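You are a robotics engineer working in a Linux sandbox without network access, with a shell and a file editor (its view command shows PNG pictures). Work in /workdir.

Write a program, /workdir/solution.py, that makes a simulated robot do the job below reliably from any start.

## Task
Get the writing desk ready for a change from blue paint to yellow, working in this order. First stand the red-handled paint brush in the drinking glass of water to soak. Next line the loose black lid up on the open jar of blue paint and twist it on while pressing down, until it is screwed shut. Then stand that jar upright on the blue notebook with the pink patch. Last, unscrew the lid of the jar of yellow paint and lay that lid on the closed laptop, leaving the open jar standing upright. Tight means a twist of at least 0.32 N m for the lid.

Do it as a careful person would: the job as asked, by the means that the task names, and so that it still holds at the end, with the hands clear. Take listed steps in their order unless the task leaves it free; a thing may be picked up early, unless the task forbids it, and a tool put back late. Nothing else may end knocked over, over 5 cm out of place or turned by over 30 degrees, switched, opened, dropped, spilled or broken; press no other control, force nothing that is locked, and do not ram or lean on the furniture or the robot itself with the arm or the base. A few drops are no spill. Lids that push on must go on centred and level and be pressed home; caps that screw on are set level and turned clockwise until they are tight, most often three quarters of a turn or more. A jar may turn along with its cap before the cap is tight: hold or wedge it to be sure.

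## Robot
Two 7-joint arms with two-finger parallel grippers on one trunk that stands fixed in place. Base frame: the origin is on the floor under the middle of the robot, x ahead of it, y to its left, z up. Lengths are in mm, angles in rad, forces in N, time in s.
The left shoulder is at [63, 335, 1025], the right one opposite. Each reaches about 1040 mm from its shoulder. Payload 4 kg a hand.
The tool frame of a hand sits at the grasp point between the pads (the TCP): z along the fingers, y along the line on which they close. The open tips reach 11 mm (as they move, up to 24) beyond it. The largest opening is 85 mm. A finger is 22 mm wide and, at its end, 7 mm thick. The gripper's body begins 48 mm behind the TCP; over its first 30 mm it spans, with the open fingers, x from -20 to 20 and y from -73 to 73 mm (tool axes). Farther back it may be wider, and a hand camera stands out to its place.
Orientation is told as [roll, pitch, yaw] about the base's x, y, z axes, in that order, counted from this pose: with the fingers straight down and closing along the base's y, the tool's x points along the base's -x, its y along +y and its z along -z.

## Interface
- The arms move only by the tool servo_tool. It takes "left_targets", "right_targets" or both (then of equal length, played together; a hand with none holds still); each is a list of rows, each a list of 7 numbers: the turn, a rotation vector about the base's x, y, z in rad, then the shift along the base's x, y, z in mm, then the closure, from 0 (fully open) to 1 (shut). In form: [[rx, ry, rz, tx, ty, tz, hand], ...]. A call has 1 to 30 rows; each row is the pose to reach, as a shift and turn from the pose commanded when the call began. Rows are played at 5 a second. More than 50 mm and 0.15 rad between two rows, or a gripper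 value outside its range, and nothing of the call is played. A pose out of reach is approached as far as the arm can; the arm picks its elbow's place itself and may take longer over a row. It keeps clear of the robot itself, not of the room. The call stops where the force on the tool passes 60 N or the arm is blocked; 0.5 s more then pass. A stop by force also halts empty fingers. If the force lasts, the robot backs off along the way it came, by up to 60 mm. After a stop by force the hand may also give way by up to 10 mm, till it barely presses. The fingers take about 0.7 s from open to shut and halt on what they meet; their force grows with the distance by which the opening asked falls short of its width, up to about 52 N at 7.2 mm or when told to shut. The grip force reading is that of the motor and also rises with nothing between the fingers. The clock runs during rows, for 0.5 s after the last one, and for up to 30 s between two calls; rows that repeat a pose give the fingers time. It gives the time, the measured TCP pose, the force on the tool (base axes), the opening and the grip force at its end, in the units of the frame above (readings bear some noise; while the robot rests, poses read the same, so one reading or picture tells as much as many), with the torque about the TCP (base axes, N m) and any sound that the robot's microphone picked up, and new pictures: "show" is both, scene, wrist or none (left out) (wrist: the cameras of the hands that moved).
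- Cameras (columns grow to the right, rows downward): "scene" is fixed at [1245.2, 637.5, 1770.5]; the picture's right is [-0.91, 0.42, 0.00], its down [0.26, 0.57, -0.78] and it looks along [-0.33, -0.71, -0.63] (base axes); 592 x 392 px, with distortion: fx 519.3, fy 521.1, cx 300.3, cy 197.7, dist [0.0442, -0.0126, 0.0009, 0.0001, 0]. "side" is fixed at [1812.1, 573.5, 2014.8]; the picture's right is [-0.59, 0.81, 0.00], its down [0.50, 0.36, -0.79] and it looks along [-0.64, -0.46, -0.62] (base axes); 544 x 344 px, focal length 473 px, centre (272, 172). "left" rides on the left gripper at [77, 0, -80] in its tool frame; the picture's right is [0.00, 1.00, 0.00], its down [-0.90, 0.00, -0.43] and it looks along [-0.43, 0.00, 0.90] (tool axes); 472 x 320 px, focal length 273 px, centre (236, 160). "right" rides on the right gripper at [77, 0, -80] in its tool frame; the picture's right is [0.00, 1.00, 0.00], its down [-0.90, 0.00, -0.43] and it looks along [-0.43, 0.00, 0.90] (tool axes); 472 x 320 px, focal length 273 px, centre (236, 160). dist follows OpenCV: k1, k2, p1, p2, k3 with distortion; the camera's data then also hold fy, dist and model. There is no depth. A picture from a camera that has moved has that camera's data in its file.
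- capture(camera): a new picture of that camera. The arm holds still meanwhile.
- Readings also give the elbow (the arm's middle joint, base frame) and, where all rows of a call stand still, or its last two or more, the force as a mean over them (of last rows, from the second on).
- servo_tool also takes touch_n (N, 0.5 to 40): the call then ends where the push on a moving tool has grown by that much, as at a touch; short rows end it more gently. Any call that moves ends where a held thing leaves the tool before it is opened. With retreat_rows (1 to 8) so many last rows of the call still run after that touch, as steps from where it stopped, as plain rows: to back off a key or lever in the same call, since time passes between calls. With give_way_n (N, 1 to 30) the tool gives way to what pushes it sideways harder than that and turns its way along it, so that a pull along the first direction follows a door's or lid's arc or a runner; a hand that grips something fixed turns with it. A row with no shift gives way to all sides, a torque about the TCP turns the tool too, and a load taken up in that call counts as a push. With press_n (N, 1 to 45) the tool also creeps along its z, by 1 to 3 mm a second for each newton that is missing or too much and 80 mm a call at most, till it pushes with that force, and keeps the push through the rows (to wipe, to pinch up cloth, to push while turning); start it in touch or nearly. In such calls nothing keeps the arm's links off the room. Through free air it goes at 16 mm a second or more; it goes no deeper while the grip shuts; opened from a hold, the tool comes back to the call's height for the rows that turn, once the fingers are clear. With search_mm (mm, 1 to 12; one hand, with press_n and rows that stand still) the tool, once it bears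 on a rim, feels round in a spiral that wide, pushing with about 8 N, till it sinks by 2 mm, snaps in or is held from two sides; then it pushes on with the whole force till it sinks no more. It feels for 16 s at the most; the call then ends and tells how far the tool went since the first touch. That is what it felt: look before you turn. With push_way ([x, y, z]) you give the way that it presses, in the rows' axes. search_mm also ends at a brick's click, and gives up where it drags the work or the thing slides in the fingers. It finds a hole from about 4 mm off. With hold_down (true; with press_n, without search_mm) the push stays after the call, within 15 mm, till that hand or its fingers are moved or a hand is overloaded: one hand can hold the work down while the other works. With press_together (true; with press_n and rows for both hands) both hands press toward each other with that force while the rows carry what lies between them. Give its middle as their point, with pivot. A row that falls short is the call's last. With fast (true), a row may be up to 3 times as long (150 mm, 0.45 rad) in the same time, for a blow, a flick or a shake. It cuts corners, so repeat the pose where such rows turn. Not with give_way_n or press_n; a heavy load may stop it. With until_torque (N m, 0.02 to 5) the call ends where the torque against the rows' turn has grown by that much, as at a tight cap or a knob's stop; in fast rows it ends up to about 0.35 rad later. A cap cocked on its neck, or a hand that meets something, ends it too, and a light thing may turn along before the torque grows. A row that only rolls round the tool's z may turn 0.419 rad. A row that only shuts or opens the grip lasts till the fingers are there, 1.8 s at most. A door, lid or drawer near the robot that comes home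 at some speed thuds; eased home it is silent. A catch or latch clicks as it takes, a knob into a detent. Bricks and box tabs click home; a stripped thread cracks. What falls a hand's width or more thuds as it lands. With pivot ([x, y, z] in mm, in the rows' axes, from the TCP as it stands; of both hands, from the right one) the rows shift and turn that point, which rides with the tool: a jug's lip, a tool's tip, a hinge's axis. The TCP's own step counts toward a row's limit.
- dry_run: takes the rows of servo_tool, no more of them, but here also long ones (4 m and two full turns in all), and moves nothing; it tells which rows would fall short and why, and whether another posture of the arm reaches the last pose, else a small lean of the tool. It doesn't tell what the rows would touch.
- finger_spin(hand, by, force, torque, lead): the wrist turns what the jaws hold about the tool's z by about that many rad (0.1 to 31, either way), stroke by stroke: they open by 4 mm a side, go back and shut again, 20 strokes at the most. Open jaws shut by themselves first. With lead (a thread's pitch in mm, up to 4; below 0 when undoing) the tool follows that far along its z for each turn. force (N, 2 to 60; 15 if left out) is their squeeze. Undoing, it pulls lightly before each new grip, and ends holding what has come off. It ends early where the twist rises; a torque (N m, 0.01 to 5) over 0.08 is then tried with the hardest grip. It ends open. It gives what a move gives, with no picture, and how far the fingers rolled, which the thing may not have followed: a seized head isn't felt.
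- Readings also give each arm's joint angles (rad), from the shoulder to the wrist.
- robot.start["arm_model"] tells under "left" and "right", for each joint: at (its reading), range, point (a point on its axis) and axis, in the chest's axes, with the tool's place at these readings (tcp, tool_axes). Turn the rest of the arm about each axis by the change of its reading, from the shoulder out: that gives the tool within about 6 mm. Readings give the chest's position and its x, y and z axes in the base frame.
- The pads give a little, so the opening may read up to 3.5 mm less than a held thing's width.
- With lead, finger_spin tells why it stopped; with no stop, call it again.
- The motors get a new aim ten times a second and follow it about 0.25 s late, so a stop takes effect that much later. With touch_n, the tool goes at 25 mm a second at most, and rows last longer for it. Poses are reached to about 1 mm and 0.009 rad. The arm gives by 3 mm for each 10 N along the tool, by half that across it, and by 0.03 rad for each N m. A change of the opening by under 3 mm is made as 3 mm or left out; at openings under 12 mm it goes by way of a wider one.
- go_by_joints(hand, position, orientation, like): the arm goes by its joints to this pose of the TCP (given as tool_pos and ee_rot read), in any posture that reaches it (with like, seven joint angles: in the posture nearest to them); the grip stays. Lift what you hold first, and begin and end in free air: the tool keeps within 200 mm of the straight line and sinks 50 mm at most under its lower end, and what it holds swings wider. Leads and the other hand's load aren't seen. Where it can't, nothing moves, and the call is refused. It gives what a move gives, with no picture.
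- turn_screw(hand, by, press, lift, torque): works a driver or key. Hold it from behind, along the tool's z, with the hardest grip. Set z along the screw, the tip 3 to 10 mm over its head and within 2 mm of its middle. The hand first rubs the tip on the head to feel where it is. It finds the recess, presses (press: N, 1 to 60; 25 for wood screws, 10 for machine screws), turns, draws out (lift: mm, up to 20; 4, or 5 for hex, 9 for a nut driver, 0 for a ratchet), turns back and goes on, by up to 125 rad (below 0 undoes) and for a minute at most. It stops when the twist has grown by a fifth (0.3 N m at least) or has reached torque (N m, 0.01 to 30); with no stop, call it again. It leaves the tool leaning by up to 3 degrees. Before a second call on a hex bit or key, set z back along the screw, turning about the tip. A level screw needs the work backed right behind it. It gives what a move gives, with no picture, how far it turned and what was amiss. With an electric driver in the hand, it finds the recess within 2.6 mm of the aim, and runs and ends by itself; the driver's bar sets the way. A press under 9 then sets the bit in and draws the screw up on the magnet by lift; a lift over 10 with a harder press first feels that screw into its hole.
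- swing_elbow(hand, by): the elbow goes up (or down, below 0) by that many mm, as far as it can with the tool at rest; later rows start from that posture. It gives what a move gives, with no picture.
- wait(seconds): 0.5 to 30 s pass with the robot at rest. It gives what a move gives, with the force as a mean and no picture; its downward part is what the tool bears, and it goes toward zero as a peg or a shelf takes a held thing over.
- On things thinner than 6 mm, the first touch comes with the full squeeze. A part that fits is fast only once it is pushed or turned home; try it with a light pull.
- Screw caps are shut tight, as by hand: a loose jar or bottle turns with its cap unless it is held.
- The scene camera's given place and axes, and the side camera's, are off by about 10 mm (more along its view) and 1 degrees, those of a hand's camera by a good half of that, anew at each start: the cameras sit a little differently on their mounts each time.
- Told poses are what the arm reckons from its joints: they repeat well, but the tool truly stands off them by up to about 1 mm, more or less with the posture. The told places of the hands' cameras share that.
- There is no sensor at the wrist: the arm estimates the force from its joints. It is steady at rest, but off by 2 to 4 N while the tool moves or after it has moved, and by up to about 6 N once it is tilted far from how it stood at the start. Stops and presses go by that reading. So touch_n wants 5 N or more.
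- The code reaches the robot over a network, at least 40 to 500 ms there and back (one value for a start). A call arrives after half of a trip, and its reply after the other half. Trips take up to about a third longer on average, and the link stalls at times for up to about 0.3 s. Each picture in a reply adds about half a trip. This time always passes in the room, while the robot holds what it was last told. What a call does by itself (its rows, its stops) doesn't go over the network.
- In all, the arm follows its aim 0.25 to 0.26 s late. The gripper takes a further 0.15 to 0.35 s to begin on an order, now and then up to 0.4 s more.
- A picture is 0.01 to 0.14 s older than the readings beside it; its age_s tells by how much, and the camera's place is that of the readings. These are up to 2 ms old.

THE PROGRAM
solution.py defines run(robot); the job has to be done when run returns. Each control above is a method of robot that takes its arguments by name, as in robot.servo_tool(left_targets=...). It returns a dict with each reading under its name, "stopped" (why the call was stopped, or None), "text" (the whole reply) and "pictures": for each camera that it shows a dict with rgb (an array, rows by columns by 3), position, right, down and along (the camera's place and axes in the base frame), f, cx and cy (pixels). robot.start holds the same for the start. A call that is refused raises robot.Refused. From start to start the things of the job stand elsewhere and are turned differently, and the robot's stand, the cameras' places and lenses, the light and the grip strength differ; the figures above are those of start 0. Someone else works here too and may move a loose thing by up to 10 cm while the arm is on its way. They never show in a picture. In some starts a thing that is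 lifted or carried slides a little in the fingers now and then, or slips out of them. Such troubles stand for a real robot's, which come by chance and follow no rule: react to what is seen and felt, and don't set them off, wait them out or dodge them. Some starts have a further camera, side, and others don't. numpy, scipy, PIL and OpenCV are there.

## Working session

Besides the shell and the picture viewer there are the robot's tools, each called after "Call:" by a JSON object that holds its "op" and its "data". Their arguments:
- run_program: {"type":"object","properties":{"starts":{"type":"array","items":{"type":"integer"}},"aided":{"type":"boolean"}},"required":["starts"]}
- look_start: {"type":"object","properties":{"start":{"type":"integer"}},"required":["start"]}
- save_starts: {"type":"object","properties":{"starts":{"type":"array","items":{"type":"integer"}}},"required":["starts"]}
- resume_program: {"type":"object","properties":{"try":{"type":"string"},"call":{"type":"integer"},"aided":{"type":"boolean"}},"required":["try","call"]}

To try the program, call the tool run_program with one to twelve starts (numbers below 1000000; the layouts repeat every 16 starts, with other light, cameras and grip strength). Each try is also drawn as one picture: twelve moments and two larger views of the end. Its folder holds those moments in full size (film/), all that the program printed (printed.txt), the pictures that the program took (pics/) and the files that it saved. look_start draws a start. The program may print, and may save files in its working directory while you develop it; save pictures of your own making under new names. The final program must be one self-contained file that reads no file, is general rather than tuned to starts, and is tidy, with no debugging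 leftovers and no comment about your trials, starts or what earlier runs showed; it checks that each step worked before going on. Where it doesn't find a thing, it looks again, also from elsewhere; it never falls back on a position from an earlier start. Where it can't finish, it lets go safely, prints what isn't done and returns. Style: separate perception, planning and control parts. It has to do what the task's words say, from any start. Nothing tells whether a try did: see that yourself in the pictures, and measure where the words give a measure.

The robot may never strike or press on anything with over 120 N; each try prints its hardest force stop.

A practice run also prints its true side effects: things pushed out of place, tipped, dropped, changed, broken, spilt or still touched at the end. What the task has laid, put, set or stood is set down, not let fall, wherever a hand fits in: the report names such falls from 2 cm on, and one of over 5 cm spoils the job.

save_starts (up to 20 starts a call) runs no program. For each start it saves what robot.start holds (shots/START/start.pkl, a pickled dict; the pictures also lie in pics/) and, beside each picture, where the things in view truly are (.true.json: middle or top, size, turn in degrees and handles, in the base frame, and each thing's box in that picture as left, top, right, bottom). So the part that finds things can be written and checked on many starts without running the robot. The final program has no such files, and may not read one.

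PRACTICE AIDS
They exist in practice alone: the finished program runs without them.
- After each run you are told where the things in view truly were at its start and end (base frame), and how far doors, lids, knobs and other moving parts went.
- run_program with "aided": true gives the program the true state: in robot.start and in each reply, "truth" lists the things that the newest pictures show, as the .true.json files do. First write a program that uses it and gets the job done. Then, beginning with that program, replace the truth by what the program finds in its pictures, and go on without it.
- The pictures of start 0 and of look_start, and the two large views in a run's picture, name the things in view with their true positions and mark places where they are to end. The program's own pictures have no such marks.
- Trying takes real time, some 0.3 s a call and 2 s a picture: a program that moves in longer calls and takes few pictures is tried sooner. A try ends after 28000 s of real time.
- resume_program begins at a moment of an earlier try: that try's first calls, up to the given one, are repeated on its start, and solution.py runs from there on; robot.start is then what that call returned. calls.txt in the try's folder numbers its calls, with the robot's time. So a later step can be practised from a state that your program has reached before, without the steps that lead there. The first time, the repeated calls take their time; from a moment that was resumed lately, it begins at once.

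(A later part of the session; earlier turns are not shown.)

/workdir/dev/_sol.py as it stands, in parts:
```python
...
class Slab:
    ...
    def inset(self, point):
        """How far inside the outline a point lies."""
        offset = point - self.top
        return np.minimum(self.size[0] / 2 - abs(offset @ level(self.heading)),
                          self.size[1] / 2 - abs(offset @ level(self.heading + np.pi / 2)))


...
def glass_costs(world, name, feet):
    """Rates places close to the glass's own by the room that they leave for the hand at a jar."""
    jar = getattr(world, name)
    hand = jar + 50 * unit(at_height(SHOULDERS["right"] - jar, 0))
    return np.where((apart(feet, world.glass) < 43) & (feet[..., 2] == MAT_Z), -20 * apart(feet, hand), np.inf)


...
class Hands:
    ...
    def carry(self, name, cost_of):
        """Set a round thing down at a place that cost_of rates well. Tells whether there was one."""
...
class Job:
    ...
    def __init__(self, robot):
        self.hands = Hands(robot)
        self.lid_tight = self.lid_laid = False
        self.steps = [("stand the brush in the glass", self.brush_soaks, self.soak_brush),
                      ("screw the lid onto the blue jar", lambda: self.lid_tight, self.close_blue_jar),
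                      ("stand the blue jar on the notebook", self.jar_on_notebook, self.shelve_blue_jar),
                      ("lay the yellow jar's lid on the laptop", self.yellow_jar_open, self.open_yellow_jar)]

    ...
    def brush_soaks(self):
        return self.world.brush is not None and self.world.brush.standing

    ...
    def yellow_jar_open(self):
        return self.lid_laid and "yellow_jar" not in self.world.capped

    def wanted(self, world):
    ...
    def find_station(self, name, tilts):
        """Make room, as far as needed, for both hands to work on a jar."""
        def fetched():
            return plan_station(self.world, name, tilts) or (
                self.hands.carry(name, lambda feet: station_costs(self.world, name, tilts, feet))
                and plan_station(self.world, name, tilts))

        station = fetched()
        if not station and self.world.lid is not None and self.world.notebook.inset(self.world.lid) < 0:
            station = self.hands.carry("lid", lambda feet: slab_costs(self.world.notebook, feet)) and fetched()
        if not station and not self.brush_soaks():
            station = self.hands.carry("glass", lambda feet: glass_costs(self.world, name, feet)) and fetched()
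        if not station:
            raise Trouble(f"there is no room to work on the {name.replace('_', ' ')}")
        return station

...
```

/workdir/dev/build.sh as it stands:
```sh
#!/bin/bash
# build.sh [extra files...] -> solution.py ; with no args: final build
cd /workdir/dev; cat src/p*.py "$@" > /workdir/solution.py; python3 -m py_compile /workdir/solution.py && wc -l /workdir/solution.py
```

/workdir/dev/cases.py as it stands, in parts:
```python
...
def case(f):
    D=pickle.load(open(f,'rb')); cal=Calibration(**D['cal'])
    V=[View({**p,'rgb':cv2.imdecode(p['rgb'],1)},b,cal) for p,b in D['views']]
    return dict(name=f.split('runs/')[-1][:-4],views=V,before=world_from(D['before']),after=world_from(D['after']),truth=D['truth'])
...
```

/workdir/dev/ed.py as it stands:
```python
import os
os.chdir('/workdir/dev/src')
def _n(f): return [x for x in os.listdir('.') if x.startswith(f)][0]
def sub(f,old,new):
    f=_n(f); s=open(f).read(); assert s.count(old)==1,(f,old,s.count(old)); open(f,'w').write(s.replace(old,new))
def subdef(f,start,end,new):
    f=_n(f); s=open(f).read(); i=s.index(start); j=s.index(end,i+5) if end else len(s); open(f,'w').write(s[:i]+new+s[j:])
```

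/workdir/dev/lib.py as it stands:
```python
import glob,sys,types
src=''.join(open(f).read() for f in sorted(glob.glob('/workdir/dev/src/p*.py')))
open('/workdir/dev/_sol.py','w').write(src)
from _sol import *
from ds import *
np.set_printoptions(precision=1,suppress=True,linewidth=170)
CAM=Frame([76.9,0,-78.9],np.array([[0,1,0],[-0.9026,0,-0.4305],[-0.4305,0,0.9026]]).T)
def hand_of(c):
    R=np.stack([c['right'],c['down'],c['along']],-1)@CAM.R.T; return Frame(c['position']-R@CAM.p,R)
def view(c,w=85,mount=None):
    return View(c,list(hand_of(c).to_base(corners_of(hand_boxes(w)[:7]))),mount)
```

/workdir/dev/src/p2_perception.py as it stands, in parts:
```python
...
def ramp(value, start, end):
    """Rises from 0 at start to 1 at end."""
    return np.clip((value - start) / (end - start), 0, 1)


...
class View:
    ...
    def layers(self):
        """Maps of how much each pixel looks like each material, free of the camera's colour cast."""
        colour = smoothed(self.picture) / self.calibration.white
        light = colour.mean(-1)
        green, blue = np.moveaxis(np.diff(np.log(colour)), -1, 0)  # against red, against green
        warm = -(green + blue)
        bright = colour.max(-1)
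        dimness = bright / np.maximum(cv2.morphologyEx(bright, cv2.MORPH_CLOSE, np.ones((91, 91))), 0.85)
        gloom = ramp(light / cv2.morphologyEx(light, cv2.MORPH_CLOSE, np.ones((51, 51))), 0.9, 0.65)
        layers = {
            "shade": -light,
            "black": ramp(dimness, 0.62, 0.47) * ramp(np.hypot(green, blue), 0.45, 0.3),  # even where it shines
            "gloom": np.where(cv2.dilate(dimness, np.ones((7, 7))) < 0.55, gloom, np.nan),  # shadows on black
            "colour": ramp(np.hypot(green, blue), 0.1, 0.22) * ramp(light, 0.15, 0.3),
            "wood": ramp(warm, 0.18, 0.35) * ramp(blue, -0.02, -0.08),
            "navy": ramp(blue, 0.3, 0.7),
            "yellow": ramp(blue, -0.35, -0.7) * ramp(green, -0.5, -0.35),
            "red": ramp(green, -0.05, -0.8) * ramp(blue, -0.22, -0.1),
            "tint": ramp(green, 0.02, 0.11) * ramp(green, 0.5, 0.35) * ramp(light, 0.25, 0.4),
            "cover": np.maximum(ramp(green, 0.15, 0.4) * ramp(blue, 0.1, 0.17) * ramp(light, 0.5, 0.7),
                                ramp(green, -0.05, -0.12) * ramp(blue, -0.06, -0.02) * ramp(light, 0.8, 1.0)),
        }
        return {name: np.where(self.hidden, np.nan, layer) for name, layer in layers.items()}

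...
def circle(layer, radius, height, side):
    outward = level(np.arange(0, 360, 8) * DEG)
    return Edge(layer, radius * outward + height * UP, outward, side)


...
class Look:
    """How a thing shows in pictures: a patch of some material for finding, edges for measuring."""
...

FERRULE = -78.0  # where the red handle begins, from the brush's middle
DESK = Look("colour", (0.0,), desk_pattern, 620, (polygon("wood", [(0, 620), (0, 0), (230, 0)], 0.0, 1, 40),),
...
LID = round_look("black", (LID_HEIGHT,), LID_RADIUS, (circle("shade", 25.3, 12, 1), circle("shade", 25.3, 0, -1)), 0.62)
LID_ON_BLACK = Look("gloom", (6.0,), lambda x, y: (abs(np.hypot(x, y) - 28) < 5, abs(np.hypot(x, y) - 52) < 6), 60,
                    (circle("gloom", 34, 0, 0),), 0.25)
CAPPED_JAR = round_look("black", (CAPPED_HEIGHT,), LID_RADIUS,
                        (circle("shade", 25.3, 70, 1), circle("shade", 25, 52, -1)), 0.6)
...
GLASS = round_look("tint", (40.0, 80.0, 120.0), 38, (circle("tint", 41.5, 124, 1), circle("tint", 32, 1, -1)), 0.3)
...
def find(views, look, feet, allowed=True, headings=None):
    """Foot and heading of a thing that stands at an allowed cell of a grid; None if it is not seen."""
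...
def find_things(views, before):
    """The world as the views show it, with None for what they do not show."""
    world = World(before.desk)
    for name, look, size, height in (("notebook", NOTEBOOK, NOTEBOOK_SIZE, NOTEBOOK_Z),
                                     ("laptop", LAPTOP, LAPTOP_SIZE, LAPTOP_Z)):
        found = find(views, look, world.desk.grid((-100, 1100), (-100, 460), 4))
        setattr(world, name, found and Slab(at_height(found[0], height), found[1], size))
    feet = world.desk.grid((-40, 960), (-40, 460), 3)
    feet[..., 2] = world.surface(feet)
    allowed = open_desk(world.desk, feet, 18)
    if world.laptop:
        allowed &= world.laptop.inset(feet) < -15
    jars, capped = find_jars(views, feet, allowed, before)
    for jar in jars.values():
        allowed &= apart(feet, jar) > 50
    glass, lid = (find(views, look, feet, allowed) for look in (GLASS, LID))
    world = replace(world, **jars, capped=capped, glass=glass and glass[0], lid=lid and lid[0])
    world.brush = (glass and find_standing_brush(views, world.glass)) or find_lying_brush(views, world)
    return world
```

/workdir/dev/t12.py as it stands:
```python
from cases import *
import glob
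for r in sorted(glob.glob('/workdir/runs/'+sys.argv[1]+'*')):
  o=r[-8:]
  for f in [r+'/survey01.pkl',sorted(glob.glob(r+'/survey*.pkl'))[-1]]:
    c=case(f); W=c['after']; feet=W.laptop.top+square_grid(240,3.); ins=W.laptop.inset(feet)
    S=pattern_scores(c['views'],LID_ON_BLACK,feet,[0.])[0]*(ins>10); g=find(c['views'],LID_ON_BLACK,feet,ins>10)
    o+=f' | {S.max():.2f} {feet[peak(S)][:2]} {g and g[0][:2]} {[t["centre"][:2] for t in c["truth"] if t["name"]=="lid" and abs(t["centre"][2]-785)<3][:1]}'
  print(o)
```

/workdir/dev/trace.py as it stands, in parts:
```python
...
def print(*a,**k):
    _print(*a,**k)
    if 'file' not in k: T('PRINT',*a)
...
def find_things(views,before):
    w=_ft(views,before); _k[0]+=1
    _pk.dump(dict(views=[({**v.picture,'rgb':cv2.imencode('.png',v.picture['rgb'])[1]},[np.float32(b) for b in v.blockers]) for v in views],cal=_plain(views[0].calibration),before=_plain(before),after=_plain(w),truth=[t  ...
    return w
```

View /workdir/view/a.png

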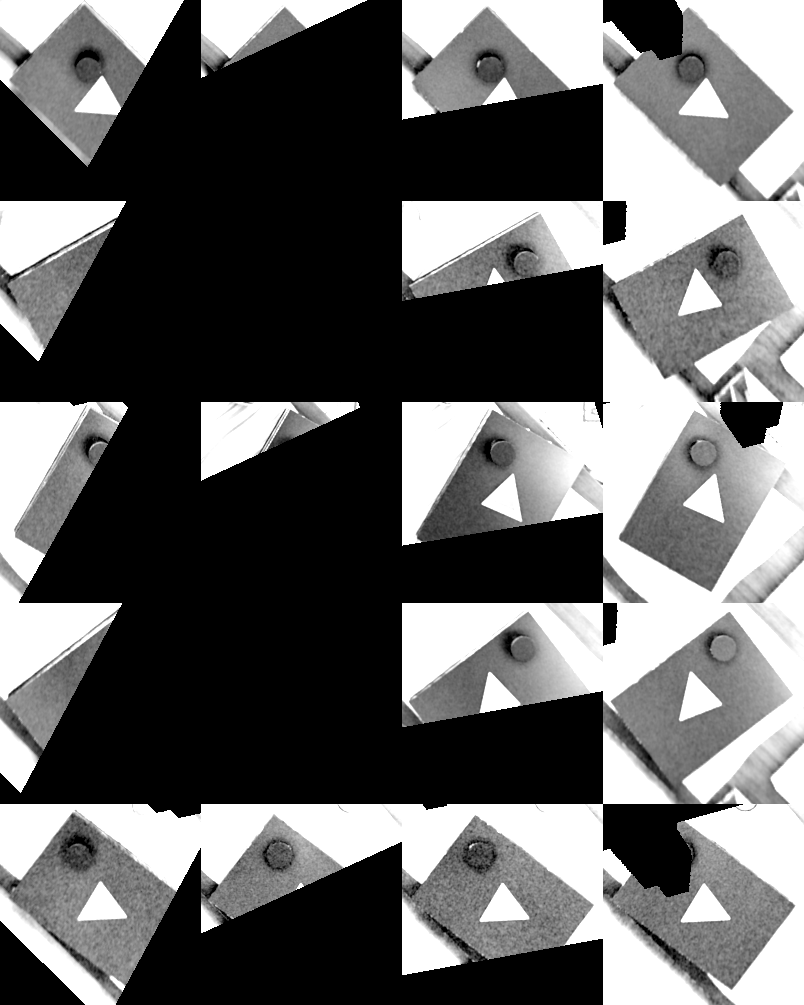

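```bash
cd /workdir/dev; python3 - <<'E'
from ed import *
sub('p2','''        gloom = ramp(light / cv2.morphologyEx(light, cv2.MORPH_CLOSE, np.ones((51, 51))), 0.9, 0.65)
''','''        on_black = np.float32(cv2.dilate(dimness, np.ones((7, 7))) < 0.6)
        around = cv2.blur(light * on_black, (41, 41)) / np.maximum(cv2.blur(on_black, (41, 41)), 1e-3)
''')
sub('p2','''np.where(cv2.dilate(dimness, np.ones((7, 7))) < 0.55, gloom, np.nan),''','''np.where(on_black, np.clip(4 * (around / light - 1), -0.5, 1), np.nan),''')
E
sed -i 's/ins>10/ins>22/g' t12.py; python3 t12.py 019
```

```text
9_start0 | 0.45 [1144.1 -326.9] [1148.6 -333.1] [] | 1.06 [1022.  -314.8] [1022.  -317.1] [[1024.0, -314.0]]
9_start1 | 0.19 [1139.6 -199.2] None [] | 0.21 [ 986.3 -208.9] None []
_start10 | 0.29 [1173.2 -101.6] [1176.4  -99.6] [] | 0.87 [1039.1 -139.9] [1042.4 -143.9] [[1043.0, -136.0]]
_start11 | 0.28 [ 858.2 -132.6] [ 856.2 -126.9] [] | 0.84 [ 913.2 -131.3] [ 911.2 -130.3] [[912.0, -128.0]]
9_start3 | 0.23 [1199.9 -179.4] None [] | 0.91 [936.6 -91.8] [940.1 -90.1] [[939.0, -89.0]]
9_start4 | 0.21 [1204.9  -64.1] None [] | 0.31 [1203.9  -64.1] [1206.9  -58.3] []
9_start7 | 0.23 [ 979.5 -471.9] None [] | 1.00 [ 897.3 -363.6] [ 900.3 -363.9] [[899.0, -362.0]]
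9_start9 | 0.27 [ 998.  -156.6] [ 996.5 -154.3] [] | 0.27 [ 995.1 -153.6] [ 998.8 -156.6] []
```

```bash
cd /workdir/dev; python3 - <<'E'
from ed import *
sub('p2','''LID_ON_BLACK = Look("gloom", (6.0,), lambda x, y: (abs(np.hypot(x, y) - 28) < 5, abs(np.hypot(x, y) - 52) < 6), 60,
                    (circle("gloom", 34, 0, 0),), 0.25)
''','''LID_ON_BLACK = Look("gloom", (6.0,), shadow_pattern, 60, (circle("gloom", 34, 0, 0),), 0.6)
''')
sub('p2','''FERRULE = -78.0 ''','''def shadow_pattern(x, y):
    """On the black laptop, a black lid shows only by the shadow round it."""
    return abs(np.hypot(x, y) - 28) < 5, abs(np.hypot(x, y) - 52) < 6


FERRULE = -78.0 ''')
subdef('p2','    glass, lid = (find(views','    world.brush = ','''    glass, lid = find(views, GLASS, feet, allowed), None
    if len(capped) < 2:
        lid = find(views, LID, feet, allowed) or world.laptop and find(views, LID_ON_BLACK, feet, world.laptop.inset(feet) > 22)
    world = replace(world, **jars, capped=capped, glass=glass and glass[0], lid=lid and lid[0])
''')
sub('p6','''        return self.lid_laid and "yellow_jar" not in self.world.capped
''','''        """A lid that was felt to land on the laptop counts as there unless it shows elsewhere."""
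        world = self.world
        return (self.lid_tight and "yellow_jar" not in world.capped
                and (self.lid_laid if world.lid is None else world.laptop.inset(world.lid) > 0))
''')
sub('p6','self.lid_tight = self.lid_laid = False','self.lid_tight = self.lid_laid = self.glass_shifted = False')
sub('p6','''        if not station and not self.brush_soaks():
            station = self.hands.carry("glass", lambda feet: glass_costs(self.world, name, feet)) and fetched()
''','''        if not station and not self.brush_soaks() and not self.glass_shifted:
            self.glass_shifted = self.hands.carry("glass", lambda feet: glass_costs(self.world, name, feet))
            station = self.glass_shifted and fetched()
''')
E
cat > t14.py <<'E'
from cases import *
import glob
for f in sorted(glob.glob('/workdir/runs/'+sys.argv[1]+'/survey*.pkl')):
    c=case(f); w=find_things(c['views'],c['before']); P=lambda x:None if x is None else x.round()
    print(c['name'],sorted(w.capped),'g',P(w.glass),'b',P(w.blue_jar),'y',P(w.yellow_jar),'l',P(w.lid),w.brush and w.brush.standing)
E
python3 t14.py 019_start11; ./build.sh trace.py
```

```text
019_start11/survey01 ['yellow_jar'] g [ 733. -359.  761.] b [ 808. -475.  761.] y [ 786. -236.  761.] l [ 615. -390.  761.] False
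019_start11/survey02 ['yellow_jar'] g [ 733. -359.  761.] b [ 649. -337.  761.] y [ 786. -236.  761.] l [ 616. -390.  761.] False
019_start11/survey03 ['yellow_jar'] g [ 733. -359.  761.] b [ 649. -337.  761.] y [ 786. -236.  761.] l [ 616. -390.  761.] True
019_start11/survey04 ['yellow_jar'] g [ 733. -359.  761.] b [ 649. -337.  761.] y [ 786. -236.  761.] l [ 615. -390.  761.] True
019_start11/survey05 ['yellow_jar'] g [ 733. -359.  761.] b [ 649. -337.  761.] y [ 786. -236.  761.] l [ 616. -390.  761.] True
019_start11/survey06 ['yellow_jar'] g [ 733. -359.  761.] b [ 649. -337.  761.] y [ 786. -236.  761.] l [ 615. -390.  761.] True
019_start11/survey07 ['yellow_jar'] g [ 733. -359.  761.] b [ 649. -336.  761.] y [ 786. -236.  761.] l [ 615. -390.  761.] True
019_start11/survey08 ['blue_jar', 'yellow_jar'] g [ 733. -359.  761.] b [ 650. -336.  761.] y [ 786. -236.  761.] l None True
019_start11/survey09 ['blue_jar', 'yellow_jar'] g [ 733. -359.  761.] b [ 551. -535.  772.] y [ 786. -236.  761.] l None True
019_start11/survey10 ['blue_jar'] g [ 733. -359.  761.] b [ 552. -535.  772.] y [ 787. -244.  761.] l [ 911. -130.  778.] True
1726 /workdir/solution.py
```

Call:
{"op": "run_program", "data": {"starts": [1010,1029,1046,1064,1084,1101,1118,1135]}}

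```text
start 1010: the program ran to its end; ended at 1010 s after 461 calls; force stops 0; side effects: book was pushed out of place; picture: runs/021_start1010/film.png
truly, at the start (base frame, mm): paint brush middle [469.0, -532.0, 776.0], turned -135.0 degrees; water glass top [769.0, -486.0, 770.0], turned -90.0 degrees; paint jar middle [740.0, -310.0, 795.0], turned -47.0 degrees; notebook middle [541.0, -541.0, 766.0], turned 138.0 degrees; paint jar middle [785.0, -234.0, 795.0], turned 135.0 degrees; laptop middle [1040.0, -145.0, 766.0], turned -162.0 degrees; desk lamp arm middle [621.0, -737.0, 1034.0], turned to -0.3 degrees (shut -10.0, open 80.0); desk lamp head middle [683.0, -682.0, 1223.0], turned to 0.0 degrees (shut -50.0, open 10.0); desk lamp switch middle [598.0, -670.0, 795.0], turned to -0.0 degrees (shut 0.0, open 50.0); charm drawing middle [568.0, -878.0, 1009.0], turned 171.0 degrees; desk lamp middle [617.0, -695.0, 789.0], turned 135.0 degrees; charm drawing middle [567.0, -878.0, 1145.0], turned 171.0 degrees; potted snake plant middle [375.0, -847.0, 895.0], turned 135.0 degrees; desk tray middle [686.0, -679.0, 783.0], turned 135.0 degrees; lid middle [617.0, -388.0, 769.0], turned 133.0 degrees; fair pass middle [777.0, -742.0, 1220.0], turned -135.0 degrees
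truly, at the end (base frame, mm): paint brush middle [409.0, -619.0, 776.0], turned -136.0 degrees; water glass top [769.0, -486.0, 770.0], turned -90.0 degrees; paint jar middle [492.0, -595.0, 806.0], turned -21.0 degrees; notebook middle [481.0, -629.0, 766.0], turned 137.0 degrees; paint jar middle [785.0, -234.0, 795.0], turned 135.0 degrees; laptop middle [1040.0, -145.0, 766.0], turned -162.0 degrees; lid middle [786.0, -234.0, 826.0], turned 135.0 degrees; pin box middle [1004.0, -467.0, 1168.0], turned -135.0 degrees; sticker pack middle [1082.0, -389.0, 1178.0], turned -135.0 degrees; woven desk mat middle [934.0, -276.0, 761.0], its own corners [[1313.0, -157.0, 761.0], [1058.0, 103.0, 761.0], [559.0, -385.0, 761.0], [812.0, -645.0, 761.0]], 100% lying open; drinking glass middle [769.0, -486.0, 823.0], turned -90.0 degrees; binder clip jaw middle [875.0, -590.0, 1139.0], turned to -0.0 degrees (shut 0.0, open 30.0); binder clip middle [878.0, -593.0, 1135.0], turned 135.0 degrees; brush pen middle [926.0, -578.0, 995.0], turned -135.0 degrees; greeting note middle [1089.0, -466.0, 960.0], turned -135.0 degrees; postcard pack middle [993.0, -477.0, 1297.0], turned -135.0 degrees
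truly, parts that move: desk lamp arm turns from -10 (shut) to 80 (open) degrees: -0.3 at the start, -0.3 to -0.3 on the way, -0.3 at the end; desk lamp head turns from -50 (shut) to 10 (open) degrees: 0 at the start, 0 to 0.4 on the way, 0.4 at the end; desk lamp switch turns from 0 (shut) to 50 (open) degrees: -0 at the start, -0 to -0 on the way, -0 at the end; binder clip jaw turns from 0 (shut) to 30 (open) degrees: -0 at the start, -0 to -0 on the way, -0 at the end; binder clip jaw turns from 0 (shut) to 30 (open) degrees: -0 at the start, -0 to -0 on the way, -0 at the end; binder clip jaw turns from 0 (shut) to 30 (open) degrees: -0 at the start, -0 to -0 on the way, -0 at the end; laptop lid turns from 0 (shut) to 105 (open) degrees: -0 at the start, -0 to -0 on the way, -0 at the end; writing desk drawer slides from 0 (shut) to 270 (open) mm: 0 at the start, 0 to 0 on the way, 0 at the end
While trying to look the desk over: there is no sign of the brush.
While trying to look the desk over: there is no sign of the notebook and the brush and the blue jar and the yellow jar.
While trying to look the desk over: there is no sign of the notebook and the brush.
While trying to look the desk over: there is no sign of the notebook and the brush.
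While trying to look the desk over: there is no sign of the notebook and the brush and the blue jar and the yellow jar.
While trying to look the desk over: there is no sign of the notebook and the brush and the blue jar and the yellow jar.
While trying to look the desk over: there is no sign of the notebook and the brush.
While trying to look the desk over: there is no sign of the notebook and the brush.
While trying to look the desk over: there is no sign of the notebook and the brush.
While trying to look the desk over: there is no sign of the notebook and the brush.
While trying to look the desk over: there is no sign of the notebook and the brush.
While trying to look the desk over: there is no sign of the notebook and the brush and the blue jar and the yellow jar.
While trying to look the desk over: there is no sign of the notebook and the brush and the blue jar and the yellow jar.
Stopping: too many attempts have failed.
Not done: lay the yellow jar's lid on the laptop.

start 1029: the program ran to its end; ended at 407 s after 187 calls; force stops 0; side effects: plant chain tuft13b is still touched; picture: runs/021_start1029/film.png
truly, at the start (base frame, mm): paint brush middle [398.0, -462.0, 776.0], turned -135.0 degrees; water glass top [714.0, -416.0, 770.0], turned 89.0 degrees; paint jar middle [639.0, -337.0, 795.0], turned -148.0 degrees; notebook middle [470.0, -470.0, 766.0], turned 138.0 degrees; paint jar middle [715.0, -163.0, 795.0], turned 135.0 degrees; laptop middle [916.0, -237.0, 766.0], turned -136.0 degrees; desk lamp arm middle [551.0, -667.0, 1034.0], turned to -0.3 degrees (shut -10.0, open 80.0); desk lamp head middle [613.0, -611.0, 1223.0], turned to 0.0 degrees (shut -50.0, open 10.0); charm drawing middle [496.0, -808.0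, 1145.0], turned 171.0 degrees; charm drawing middle [497.0, -808.0, 1009.0], turned 171.0 degrees; fair pass middle [706.0, -671.0, 1220.0], turned -135.0 degrees; fair pass middle [692.0, -657.0, 1285.0], turned -135.0 degrees; charm drawing middle [495.0, -807.0, 1284.0], turned 171.0 degrees; fair pass middle [729.0, -623.0, 1250.0], turned -135.0 degrees; fair pass middle [743.0, -637.0, 1210.0], turned -135.0 degrees; desk lamp switch middle [527.0, -599.0, 795.0], turned to -0.0 degrees (shut 0.0, open 50.0)
truly, at the end (base frame, mm): paint brush middle [398.0, -462.0, 776.0], turned -135.0 degrees; water glass top [714.0, -416.0, 770.0], turned 89.0 degrees; paint jar middle [482.0, -458.0, 806.0], turned -104.0 degrees; notebook middle [470.0, -470.0, 766.0], turned 138.0 degrees; paint jar middle [720.0, -164.0, 795.0], turned 135.0 degrees; laptop middle [916.0, -237.0, 766.0], turned -136.0 degrees; pin box middle [933.0, -396.0, 1168.0], turned -135.0 degrees; sticker pack middle [1011.0, -318.0, 1178.0], turned -135.0 degrees; lid middle [797.0, -259.0, 784.0], turned 120.0 degrees; woven desk mat middle [863.0, -205.0, 761.0], its own corners [[1243.0, -86.0, 761.0], [988.0, 173.0, 761.0], [487.0, -315.0, 761.0], [742.0, -575.0, 761.0]], 100% lying open; laptop lid middle [914.0, -235.0, 775.0], turned to -0.0 degrees (shut 0.0, open 105.0); bead box middle [1004.0, -325.0, 1294.0], turned -135.0 degrees; postcard pack middle [923.0, -407.0, 1297.0], turned -135.0 degrees; greeting note middle [1018.0, -396.0, 960.0], turned -135.0 degrees; binder clip jaw middle [804.0, -520.0, 1139.0], turned to -0.0 degrees (shut 0.0, open 30.0); brush pen middle [856.0, -508.0, 995.0], turned -135.0 degrees
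truly, parts that move: desk lamp arm turns from -10 (shut) to 80 (open) degrees: -0.3 at the start, -0.3 to -0.3 on the way, -0.3 at the end; desk lamp head turns from -50 (shut) to 10 (open) degrees: 0 at the start, 0 to 0 on the way, 0 at the end; desk lamp switch turns from 0 (shut) to 50 (open) degrees: -0 at the start, -0 to -0 on the way, -0 at the end; binder clip jaw turns from 0 (shut) to 30 (open) degrees: -0 at the start, -0 to -0 on the way, -0 at the end; binder clip jaw turns from 0 (shut) to 30 (open) degrees: -0 at the start, -0 to -0 on the way, -0 at the end; binder clip jaw turns from 0 (shut) to 30 (open) degrees: -0 at the start, -0 to -0 on the way, -0 at the end; laptop lid turns from 0 (shut) to 105 (open) degrees: -0 at the start, -0 to -0 on the way, -0 at the end; binder clip jaw turns from 0 (shut) to 30 (open) degrees: -0 at the start, -0 to -0 on the way, -0 at the end
All steps are done.

start 1046: the program ran to its end; ended at 405 s after 187 calls; force stops 1, the hardest at 60 N; side effects: none; picture: runs/021_start1046/film.png
truly, at the start (base frame, mm): paint brush middle [469.0, -532.0, 776.0], turned -135.0 degrees; water glass top [773.0, -496.0, 770.0], turned -15.0 degrees; paint jar middle [729.0, -351.0, 795.0], turned 154.0 degrees; notebook middle [541.0, -541.0, 766.0], turned 138.0 degrees; paint jar middle [785.0, -234.0, 795.0], turned 135.0 degrees; laptop middle [1006.0, -129.0, 766.0], turned 52.0 degrees; desk lamp arm middle [621.0, -737.0, 1034.0], turned to -0.3 degrees (shut -10.0, open 80.0); desk lamp switch middle [598.0, -670.0, 795.0], turned to -0.0 degrees (shut 0.0, open 50.0); potted snake plant middle [375.0, -847.0, 895.0], turned 135.0 degrees; charm drawing middle [568.0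, -878.0, 1009.0], turned 171.0 degrees; desk lamp head middle [683.0, -682.0, 1223.0], turned to 0.0 degrees (shut -50.0, open 10.0); charm drawing middle [567.0, -878.0, 1145.0], turned 171.0 degrees; desk lamp middle [617.0, -695.0, 789.0], turned 135.0 degrees; stone middle [305.0, -813.0, 807.0], turned 171.0 degrees; desk tray middle [686.0, -679.0, 783.0], turned 135.0 degrees; fair pass middle [777.0, -742.0, 1220.0], turned -135.0 degrees
truly, at the end (base frame, mm): paint brush middle [469.0, -532.0, 776.0], turned -135.0 degrees; water glass top [773.0, -496.0, 770.0], turned -15.0 degrees; paint jar middle [553.0, -531.0, 806.0], turned -160.0 degrees; notebook middle [541.0, -541.0, 766.0], turned 138.0 degrees; paint jar middle [788.0, -232.0, 795.0], turned 136.0 degrees; laptop middle [1008.0, -129.0, 766.0], turned 51.0 degrees; pin box middle [1004.0, -467.0, 1168.0], turned -135.0 degrees; sticker pack middle [1082.0, -389.0, 1178.0], turned -135.0 degrees; lid middle [914.0, -163.0, 785.0], turned 56.0 degrees; woven desk mat middle [934.0, -276.0, 761.0], its own corners [[1313.0, -157.0, 761.0], [1058.0, 103.0, 761.0], [558.0, -386.0, 761.0], [812.0, -645.0, 761.0]], 100% lying open; bead box middle [1075.0, -396.0, 1294.0], turned -135.0 degrees; laptop lid middle [1009.0, -130.0, 775.0], turned to -0.0 degrees (shut 0.0, open 105.0); postcard pack middle [993.0, -477.0, 1297.0], turned -135.0 degrees; greeting note middle [1089.0, -466.0, 960.0], turned -135.0 degrees; binder clip jaw middle [875.0, -590.0, 1139.0], turned to -0.0 degrees (shut 0.0, open 30.0); brush pen middle [926.0, -578.0, 995.0], turned -135.0 degrees
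truly, parts that move: desk lamp arm turns from -10 (shut) to 80 (open) degrees: -0.3 at the start, -0.3 to -0.3 on the way, -0.3 at the end; desk lamp switch turns from 0 (shut) to 50 (open) degrees: -0 at the start, -0 to -0 on the way, -0 at the end; desk lamp head turns from -50 (shut) to 10 (open) degrees: 0 at the start, 0 to 0.1 on the way, 0.1 at the end; binder clip jaw turns from 0 (shut) to 30 (open) degrees: -0 at the start, -0 to -0 on the way, -0 at the end; laptop lid turns from 0 (shut) to 105 (open) degrees: -0 at the start, -0 to -0 on the way, -0 at the end; binder clip jaw turns from 0 (shut) to 30 (open) degrees: -0 at the start, -0 to -0 on the way, -0 at the end; binder clip jaw turns from 0 (shut) to 30 (open) degrees: -0 at the start, -0 to -0 on the way, -0 at the end; binder clip jaw turns from 0 (shut) to 30 (open) degrees: -0 at the start, -0 to -0 on the way, -0 at the end
All steps are done.

start 1064: the program ran to its end; ended at 522 s after 234 calls; force stops 0; side effects: none; picture: runs/021_start1064/film.png
truly, at the start (base frame, mm): paint brush middle [469.0, -532.0, 776.0], turned -135.0 degrees; water glass top [742.0, -434.0, 770.0], turned 134.0 degrees; paint jar middle [771.0, -332.0, 795.0], turned 120.0 degrees; notebook middle [541.0, -541.0, 766.0], turned 138.0 degrees; paint jar middle [785.0, -234.0, 795.0], turned 135.0 degrees; laptop middle [1014.0, -208.0, 766.0], turned 146.0 degrees; desk lamp arm middle [621.0, -737.0, 1034.0], turned to -0.3 degrees (shut -10.0, open 80.0); potted snake plant middle [375.0, -847.0, 895.0], turned 135.0 degrees; desk lamp switch middle [598.0, -670.0, 795.0], turned to -0.0 degrees (shut 0.0, open 50.0); lid middle [786.0, -234.0, 826.0], turned 135.0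 degrees; stone middle [305.0, -813.0, 807.0], turned 171.0 degrees; desk lamp middle [617.0, -695.0, 789.0], turned 135.0 degrees; lid middle [616.0, -389.0, 769.0], turned 134.0 degrees; window planter middle [106.0, -762.0, 915.0], turned 171.0 degrees; charm drawing middle [568.0, -878.0, 1009.0], turned 171.0 degrees; desk lamp head middle [683.0, -682.0, 1223.0], turned to 0.0 degrees (shut -50.0, open 10.0)
truly, at the end (base frame, mm): paint brush middle [770.0, -444.0, 878.0], turned -109.0 degrees; water glass top [742.0, -434.0, 770.0], turned 134.0 degrees; paint jar middle [550.0, -531.0, 806.0], turned 149.0 degrees; notebook middle [541.0, -541.0, 766.0], turned 138.0 degrees; paint jar middle [784.0, -237.0, 795.0], turned 133.0 degrees; laptop middle [1015.0, -208.0, 766.0], turned 147.0 degrees; pin box middle [1004.0, -467.0, 1168.0], turned -135.0 degrees; lid middle [923.0, -197.0, 785.0], turned 53.0 degrees; sticker pack middle [1082.0, -389.0, 1178.0], turned -135.0 degrees; woven desk mat middle [934.0, -276.0, 761.0], its own corners [[1313.0, -157.0, 761.0], [1058.0, 103.0, 761.0], [558.0, -386.0, 761.0], [812.0, -645.0, 761.0]], 100% lying open; drinking glass middle [742.0, -434.0, 823.0], turned 134.0 degrees; laptop lid middle [1016.0, -206.0, 775.0], turned to -0.0 degrees (shut 0.0, open 105.0); bead box middle [1075.0, -396.0, 1294.0], turned -135.0 degrees; postcard pack middle [993.0, -477.0, 1297.0], turned -135.0 degrees; greeting note middle [1089.0, -466.0, 960.0], turned -135.0 degrees; binder clip jaw middle [875.0, -590.0, 1139.0], turned to -0.0 degrees (shut 0.0, open 30.0)
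truly, parts that move: desk lamp arm turns from -10 (shut) to 80 (open) degrees: -0.3 at the start, -0.3 to -0.3 on the way, -0.3 at the end; desk lamp switch turns from 0 (shut) to 50 (open) degrees: -0 at the start, -0 to -0 on the way, -0 at the end; desk lamp head turns from -50 (shut) to 10 (open) degrees: 0 at the start, 0 to 0 on the way, 0 at the end; binder clip jaw turns from 0 (shut) to 30 (open) degrees: -0 at the start, -0 to -0 on the way, -0 at the end; binder clip jaw turns from 0 (shut) to 30 (open) degrees: -0 at the start, -0 to -0 on the way, -0 at the end; binder clip jaw turns from 0 (shut) to 30 (open) degrees: -0 at the start, -0 to -0 on the way, -0 at the end; laptop lid turns from 0 (shut) to 105 (open) degrees: -0 at the start, -0 to -0 on the way, -0 at the end; writing desk drawer slides from 0 (shut) to 270 (open) mm: 0 at the start, 0 to 0 on the way, 0 at the end
All steps are done.

start 1084: the program ran to its end; ended at 467 s after 197 calls; force stops 0; side effects: none; picture: runs/021_start1084/film.png
truly, at the start (base frame, mm): paint brush middle [469.0, -532.0, 776.0], turned -135.0 degrees; water glass top [795.0, -489.0, 770.0], turned 68.0 degrees; paint jar middle [712.0, -301.0, 795.0], turned -48.0 degrees; notebook middle [541.0, -541.0, 766.0], turned 138.0 degrees; paint jar middle [785.0, -234.0, 795.0], turned 135.0 degrees; laptop middle [1077.0, -141.0, 766.0], turned 47.0 degrees; desk lamp arm middle [621.0, -737.0, 1034.0], turned to -0.3 degrees (shut -10.0, open 80.0); desk lamp switch middle [598.0, -670.0, 795.0], turned to -0.0 degrees (shut 0.0, open 50.0); desk lamp head middle [683.0, -682.0, 1223.0], turned to 0.0 degrees (shut -50.0, open 10.0); desk lamp middle [617.0, -695.0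, 789.0], turned 135.0 degrees; charm drawing middle [568.0, -878.0, 1009.0], turned 171.0 degrees; lid middle [616.0, -389.0, 769.0], turned 134.0 degrees; desk tray middle [686.0, -679.0, 783.0], turned 135.0 degrees; charm drawing middle [567.0, -878.0, 1145.0], turned 171.0 degrees; potted snake plant middle [375.0, -847.0, 895.0], turned 135.0 degrees; fair pass middle [777.0, -742.0, 1220.0], turned -135.0 degrees
truly, at the end (base frame, mm): paint brush middle [469.0, -532.0, 776.0], turned -135.0 degrees; water glass top [795.0, -489.0, 770.0], turned 68.0 degrees; paint jar middle [545.0, -529.0, 806.0], turned -19.0 degrees; notebook middle [541.0, -541.0, 766.0], turned 138.0 degrees; paint jar middle [787.0, -243.0, 795.0], turned 133.0 degrees; laptop middle [1077.0, -141.0, 766.0], turned 47.0 degrees; pin box middle [1004.0, -467.0, 1168.0], turned -135.0 degrees; sticker pack middle [1082.0, -389.0, 1178.0], turned -135.0 degrees; woven desk mat middle [934.0, -277.0, 761.0], its own corners [[1313.0, -157.0, 761.0], [1054.0, 98.0, 761.0], [561.0, -384.0, 761.0], [812.0, -645.0, 761.0]], 100% lying open; lid middle [1013.0, -183.0, 784.0], turned 65.0 degrees; bead box middle [1075.0, -396.0, 1294.0], turned -135.0 degrees; postcard pack middle [993.0, -477.0, 1297.0], turned -135.0 degrees; greeting note middle [1089.0, -466.0, 960.0], turned -135.0 degrees; binder clip jaw middle [875.0, -590.0, 1139.0], turned to -0.0 degrees (shut 0.0, open 30.0); brush pen middle [926.0, -578.0, 995.0], turned -135.0 degrees; drinking glass middle [796.0, -489.0, 823.0], turned 68.0 degrees
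truly, parts that move: desk lamp arm turns from -10 (shut) to 80 (open) degrees: -0.3 at the start, -0.3 to -0.3 on the way, -0.3 at the end; desk lamp switch turns from 0 (shut) to 50 (open) degrees: -0 at the start, -0 to -0 on the way, -0 at the end; desk lamp head turns from -50 (shut) to 10 (open) degrees: 0 at the start, 0 to 0.1 on the way, 0.1 at the end; binder clip jaw turns from 0 (shut) to 30 (open) degrees: -0 at the start, -0 to -0 on the way, -0 at the end; binder clip jaw turns from 0 (shut) to 30 (open) degrees: -0 at the start, -0 to -0 on the way, -0 at the end; binder clip jaw turns from 0 (shut) to 30 (open) degrees: -0 at the start, -0 to -0 on the way, -0 at the end; binder clip jaw turns from 0 (shut) to 30 (open) degrees: -0 at the start, -0 to -0 on the way, -0 at the end; binder clip jaw turns from 0 (shut) to 30 (open) degrees: -0 at the start, -0 to -0 on the way, -0 at the end
All steps are done.

start 1101: the program ran to its end; ended at 441 s after 214 calls; force stops 0; side effects: none; picture: runs/021_start1101/film.png
truly, at the start (base frame, mm): paint brush middle [504.0, -497.0, 776.0], turned -135.0 degrees; water glass top [832.0, -457.0, 770.0], turned 35.0 degrees; paint jar middle [868.0, -256.0, 795.0], turned -49.0 degrees; notebook middle [576.0, -506.0, 766.0], turned 138.0 degrees; paint jar middle [821.0, -198.0, 795.0], turned 135.0 degrees; laptop middle [1040.0, -141.0, 766.0], turned 136.0 degrees; desk lamp arm middle [657.0, -702.0, 1034.0], turned to -0.3 degrees (shut -10.0, open 80.0); desk lamp switch middle [633.0, -634.0, 795.0], turned to -0.0 degrees (shut 0.0, open 50.0); lid middle [651.0, -354.0, 769.0], turned 135.0 degrees; desk lamp middle [653.0, -660.0, 789.0], turned 135.0 degrees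; desk lamp head middle [719.0, -646.0, 1223.0], turned to 0.0 degrees (shut -50.0, open 10.0); potted snake plant middle [410.0, -812.0, 895.0], turned 135.0 degrees; desk tray middle [721.0, -644.0, 783.0], turned 135.0 degrees; charm drawing middle [603.0, -843.0, 1009.0], turned 171.0 degrees; stone middle [340.0, -778.0, 807.0], turned 171.0 degrees; drinking glass middle [832.0, -457.0, 823.0], turned 35.0 degrees
truly, at the end (base frame, mm): paint brush middle [504.0, -497.0, 776.0], turned -135.0 degrees; water glass top [832.0, -457.0, 770.0], turned 35.0 degrees; paint jar middle [592.0, -494.0, 806.0], turned -17.0 degrees; notebook middle [576.0, -506.0, 766.0], turned 138.0 degrees; paint jar middle [822.0, -201.0, 795.0], turned 136.0 degrees; laptop middle [1040.0, -141.0, 766.0], turned 137.0 degrees; pin box middle [1039.0, -431.0, 1168.0], turned -135.0 degrees; sticker pack middle [1117.0, -354.0, 1178.0], turned -135.0 degrees; lid middle [932.0, -108.0, 785.0], turned 77.0 degrees; woven desk mat middle [969.0, -241.0, 761.0], its own corners [[1349.0, -122.0, 761.0], [1094.0, 138.0, 761.0], [593.0, -351.0, 761.0], [848.0, -610.0, 761.0]], 100% lying open; laptop lid middle [1042.0, -139.0, 775.0], turned to -0.0 degrees (shut 0.0, open 105.0); bead box middle [1110.0, -361.0, 1294.0], turned -135.0 degrees; postcard pack middle [1029.0, -442.0, 1297.0], turned -135.0 degrees; greeting note middle [1124.0, -431.0, 960.0], turned -135.0 degrees; binder clip jaw middle [910.0, -555.0, 1139.0], turned to -0.0 degrees (shut 0.0, open 30.0); brush pen middle [962.0, -543.0, 995.0], turned -135.0 degrees
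truly, parts that move: desk lamp arm turns from -10 (shut) to 80 (open) degrees: -0.3 at the start, -0.3 to -0.3 on the way, -0.3 at the end; desk lamp switch turns from 0 (shut) to 50 (open) degrees: -0 at the start, -0 to -0 on the way, -0 at the end; desk lamp head turns from -50 (shut) to 10 (open) degrees: 0 at the start, 0 to 0.1 on the way, 0.1 at the end; binder clip jaw turns from 0 (shut) to 30 (open) degrees: -0 at the start, -0 to -0 on the way, -0 at the end; binder clip jaw turns from 0 (shut) to 30 (open) degrees: -0 at the start, -0 to -0 on the way, -0 at the end; laptop lid turns from 0 (shut) to 105 (open) degrees: -0 at the start, -0 to -0 on the way, -0 at the end; binder clip jaw turns from 0 (shut) to 30 (open) degrees: -0 at the start, -0 to -0 on the way, -0 at the end; writing desk drawer slides from 0 (shut) to 270 (open) mm: 0 at the start, 0 to 0 on the way, 0 at the end
While trying to screw the lid onto the blue jar: there is no free way for the left hand.
All steps are done.

start 1118: the program ran to its end; ended at 954 s after 416 calls; force stops 0; side effects: brush on the floor; brush was dropped, not set down; picture: runs/021_start1118/film.png
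truly, at the start (base frame, mm): paint brush middle [433.0, -497.0, 776.0], turned -135.0 degrees; water glass top [758.0, -417.0, 770.0], turned -11.0 degrees; paint jar middle [862.0, -319.0, 795.0], turned 171.0 degrees; notebook middle [506.0, -506.0, 766.0], turned 138.0 degrees; paint jar middle [750.0, -198.0, 795.0], turned 135.0 degrees; laptop middle [1032.0, -171.0, 766.0], turned -57.0 degrees; desk lamp arm middle [586.0, -702.0, 1034.0], turned to -0.3 degrees (shut -10.0, open 80.0); desk lamp head middle [648.0, -646.0, 1223.0], turned to 0.0 degrees (shut -50.0, open 10.0); desk lamp switch middle [562.0, -634.0, 795.0], turned to -0.0 degrees (shut 0.0, open 50.0); lid middle [580.0, -354.0, 769.0], turned 134.0 degrees; charm drawing middle [532.0, -843.0, 1145.0], turned 171.0 degrees; fair pass middle [728.0, -692.0, 1285.0], turned -135.0 degrees; fair pass middle [764.0, -658.0, 1250.0], turned -135.0 degrees; fair pass middle [742.0, -706.0, 1220.0], turned -135.0 degrees; binder clip jaw middle [817.0, -578.0, 1139.0], turned to -0.0 degrees (shut 0.0, open 30.0); charm drawing middle [533.0, -843.0, 1009.0], turned 171.0 degrees
truly, at the end (base frame, mm): paint brush middle [175.0, -200.0, 41.0], turned -114.0 degrees; water glass top [758.0, -417.0, 770.0], turned -11.0 degrees; paint jar middle [654.0, -289.0, 795.0], turned 110.0 degrees; notebook middle [506.0, -506.0, 766.0], turned 138.0 degrees; paint jar middle [750.0, -198.0, 795.0], turned 135.0 degrees; laptop middle [1032.0, -171.0, 766.0], turned -57.0 degrees; lid middle [750.0, -199.0, 826.0], turned 135.0 degrees; pin box middle [969.0, -431.0, 1168.0], turned -135.0 degrees; sticker pack middle [1047.0, -354.0, 1178.0], turned -135.0 degrees; woven desk mat middle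 [899.0, -241.0, 761.0], its own corners [[1278.0, -122.0, 761.0], [1023.0, 138.0, 761.0], [522.0, -350.0, 761.0], [777.0, -610.0, 761.0]], 100% lying open; drinking glass middle [758.0, -417.0, 823.0], turned -11.0 degrees; binder clip jaw middle [839.0, -555.0, 1139.0], turned to -0.0 degrees (shut 0.0, open 30.0); brush pen middle [891.0, -543.0, 995.0], turned -135.0 degrees; greeting note middle [1053.0, -431.0, 960.0], turned -135.0 degrees; postcard pack middle [958.0, -442.0, 1297.0], turned -135.0 degrees; bead box middle [1039.0, -361.0, 1294.0], turned -135.0 degrees
truly, parts that move: desk lamp arm turns from -10 (shut) to 80 (open) degrees: -0.3 at the start, -0.3 to -0.3 on the way, -0.3 at the end; desk lamp head turns from -50 (shut) to 10 (open) degrees: 0 at the start, 0 to 0 on the way, 0 at the end; desk lamp switch turns from 0 (shut) to 50 (open) degrees: -0 at the start, -0 to -0 on the way, -0 at the end; binder clip jaw turns from 0 (shut) to 30 (open) degrees: -0 at the start, -0 to -0 on the way, -0 at the end; binder clip jaw turns from 0 (shut) to 30 (open) degrees: -0 at the start, -0 to -0 on the way, -0 at the end; binder clip jaw turns from 0 (shut) to 30 (open) degrees: -0 at the start, -0 to -0 on the way, -0 at the end; binder clip jaw turns from 0 (shut) to 30 (open) degrees: -0 at the start, -0 to -0 on the way, -0 at the end; binder clip jaw turns from 0 (shut) to 30 (open) degrees: -0 at the start, -0 to -0 on the way, -0 at the end
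While trying to stand the brush in the glass: the right hand was stopped in row 6 (right hand): the held thing left the tool; the commanded pose is now the measured one.
While trying to look the desk over: there is no sign of the brush.
While trying to look the desk over: there is no sign of the brush.
While trying to look the desk over: there is no sign of the brush.
While trying to look the desk over: there is no sign of the brush.
While trying to look the desk over: there is no sign of the brush.
While trying to look the desk over: there is no sign of the brush.
While trying to look the desk over: there is no sign of the brush.
While trying to look the desk over: there is no sign of the brush.
While trying to look the desk over: there is no sign of the brush.
While trying to look the desk over: there is no sign of the brush.
While trying to look the desk over: there is no sign of the brush.
While trying to look the desk over: there is no sign of the brush.
While trying to look the desk over: there is no sign of the brush.
While trying to look the desk over: there is no sign of the brush.
Stopping: too many attempts have failed.
Not done: stand the brush in the glass; screw the lid onto the blue jar; stand the blue jar on the notebook; lay the yellow jar's lid on the laptop.

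start 1135: the program ran to its end; ended at 419 s after 194 calls; force stops 0; side effects: none; picture: runs/021_start1135/film.png
truly, at the start (base frame, mm): paint brush middle [504.0, -497.0, 776.0], turned -135.0 degrees; water glass top [830.0, -445.0, 770.0], turned -127.0 degrees; paint jar middle [752.0, -317.0, 795.0], turned -34.0 degrees; notebook middle [576.0, -506.0, 766.0], turned 138.0 degrees; paint jar middle [821.0, -198.0, 795.0], turned 135.0 degrees; laptop middle [1061.0, -293.0, 766.0], turned -135.0 degrees; desk lamp arm middle [657.0, -702.0, 1034.0], turned to -0.3 degrees (shut -10.0, open 80.0); desk lamp switch middle [633.0, -634.0, 795.0], turned to -0.0 degrees (shut 0.0, open 50.0); potted snake plant middle [410.0, -812.0, 895.0], turned 135.0 degrees; charm drawing middle [603.0, -843.0, 1009.0], turned 171.0 degrees; desk lamp middle [653.0, -660.0, 789.0], turned 135.0 degrees; charm drawing middle [602.0, -843.0, 1145.0], turned 171.0 degrees; desk lamp head middle [719.0, -646.0, 1223.0], turned to 0.0 degrees (shut -50.0, open 10.0); stone middle [340.0, -778.0, 807.0], turned 171.0 degrees; desk tray middle [721.0, -644.0, 783.0], turned 135.0 degrees; lid middle [651.0, -353.0, 769.0], turned 135.0 degrees
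truly, at the end (base frame, mm): paint brush middle [504.0, -497.0, 776.0], turned -135.0 degrees; water glass top [830.0, -445.0, 770.0], turned -127.0 degrees; paint jar middle [580.0, -490.0, 806.0], turned -5.0 degrees; notebook middle [576.0, -506.0, 766.0], turned 138.0 degrees; paint jar middle [821.0, -199.0, 795.0], turned 137.0 degrees; laptop middle [1061.0, -293.0, 766.0], turned -135.0 degrees; pin box middle [1039.0, -431.0, 1168.0], turned -135.0 degrees; sticker pack middle [1117.0, -354.0, 1178.0], turned -135.0 degrees; lid middle [961.0, -319.0, 784.0], turned 75.0 degrees; woven desk mat middle [969.0, -241.0, 761.0], its own corners [[1349.0, -122.0, 761.0], [1094.0, 138.0, 761.0], [593.0, -350.0, 761.0], [848.0, -610.0, 761.0]], 100% lying open; bead box middle [1110.0, -361.0, 1294.0], turned -135.0 degrees; postcard pack middle [1029.0, -442.0, 1297.0], turned -135.0 degrees; greeting note middle [1124.0, -431.0, 960.0], turned -135.0 degrees; binder clip jaw middle [910.0, -555.0, 1139.0], turned to -0.0 degrees (shut 0.0, open 30.0); drinking glass middle [830.0, -445.0, 823.0], turned -127.0 degrees; brush pen middle [962.0, -543.0, 995.0], turned -135.0 degrees
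truly, parts that move: desk lamp arm turns from -10 (shut) to 80 (open) degrees: -0.3 at the start, -0.3 to -0.3 on the way, -0.3 at the end; desk lamp switch turns from 0 (shut) to 50 (open) degrees: -0 at the start, -0 to -0 on the way, -0 at the end; desk lamp head turns from -50 (shut) to 10 (open) degrees: 0 at the start, 0 to 0 on the way, 0 at the end; binder clip jaw turns from 0 (shut) to 30 (open) degrees: -0 at the start, -0 to -0 on the way, -0 at the end; binder clip jaw turns from 0 (shut) to 30 (open) degrees: -0 at the start, -0 to -0 on the way, -0 at the end; binder clip jaw turns from 0 (shut) to 30 (open) degrees: -0 at the start, -0 to -0 on the way, -0 at the end; binder clip jaw turns from 0 (shut) to 30 (open) degrees: -0 at the start, -0 to -0 on the way, -0 at the end; laptop lid turns from 0 (shut) to 105 (open) degrees: -0 at the start, -0 to -0 on the way, -0 at the end
All steps are done.
```

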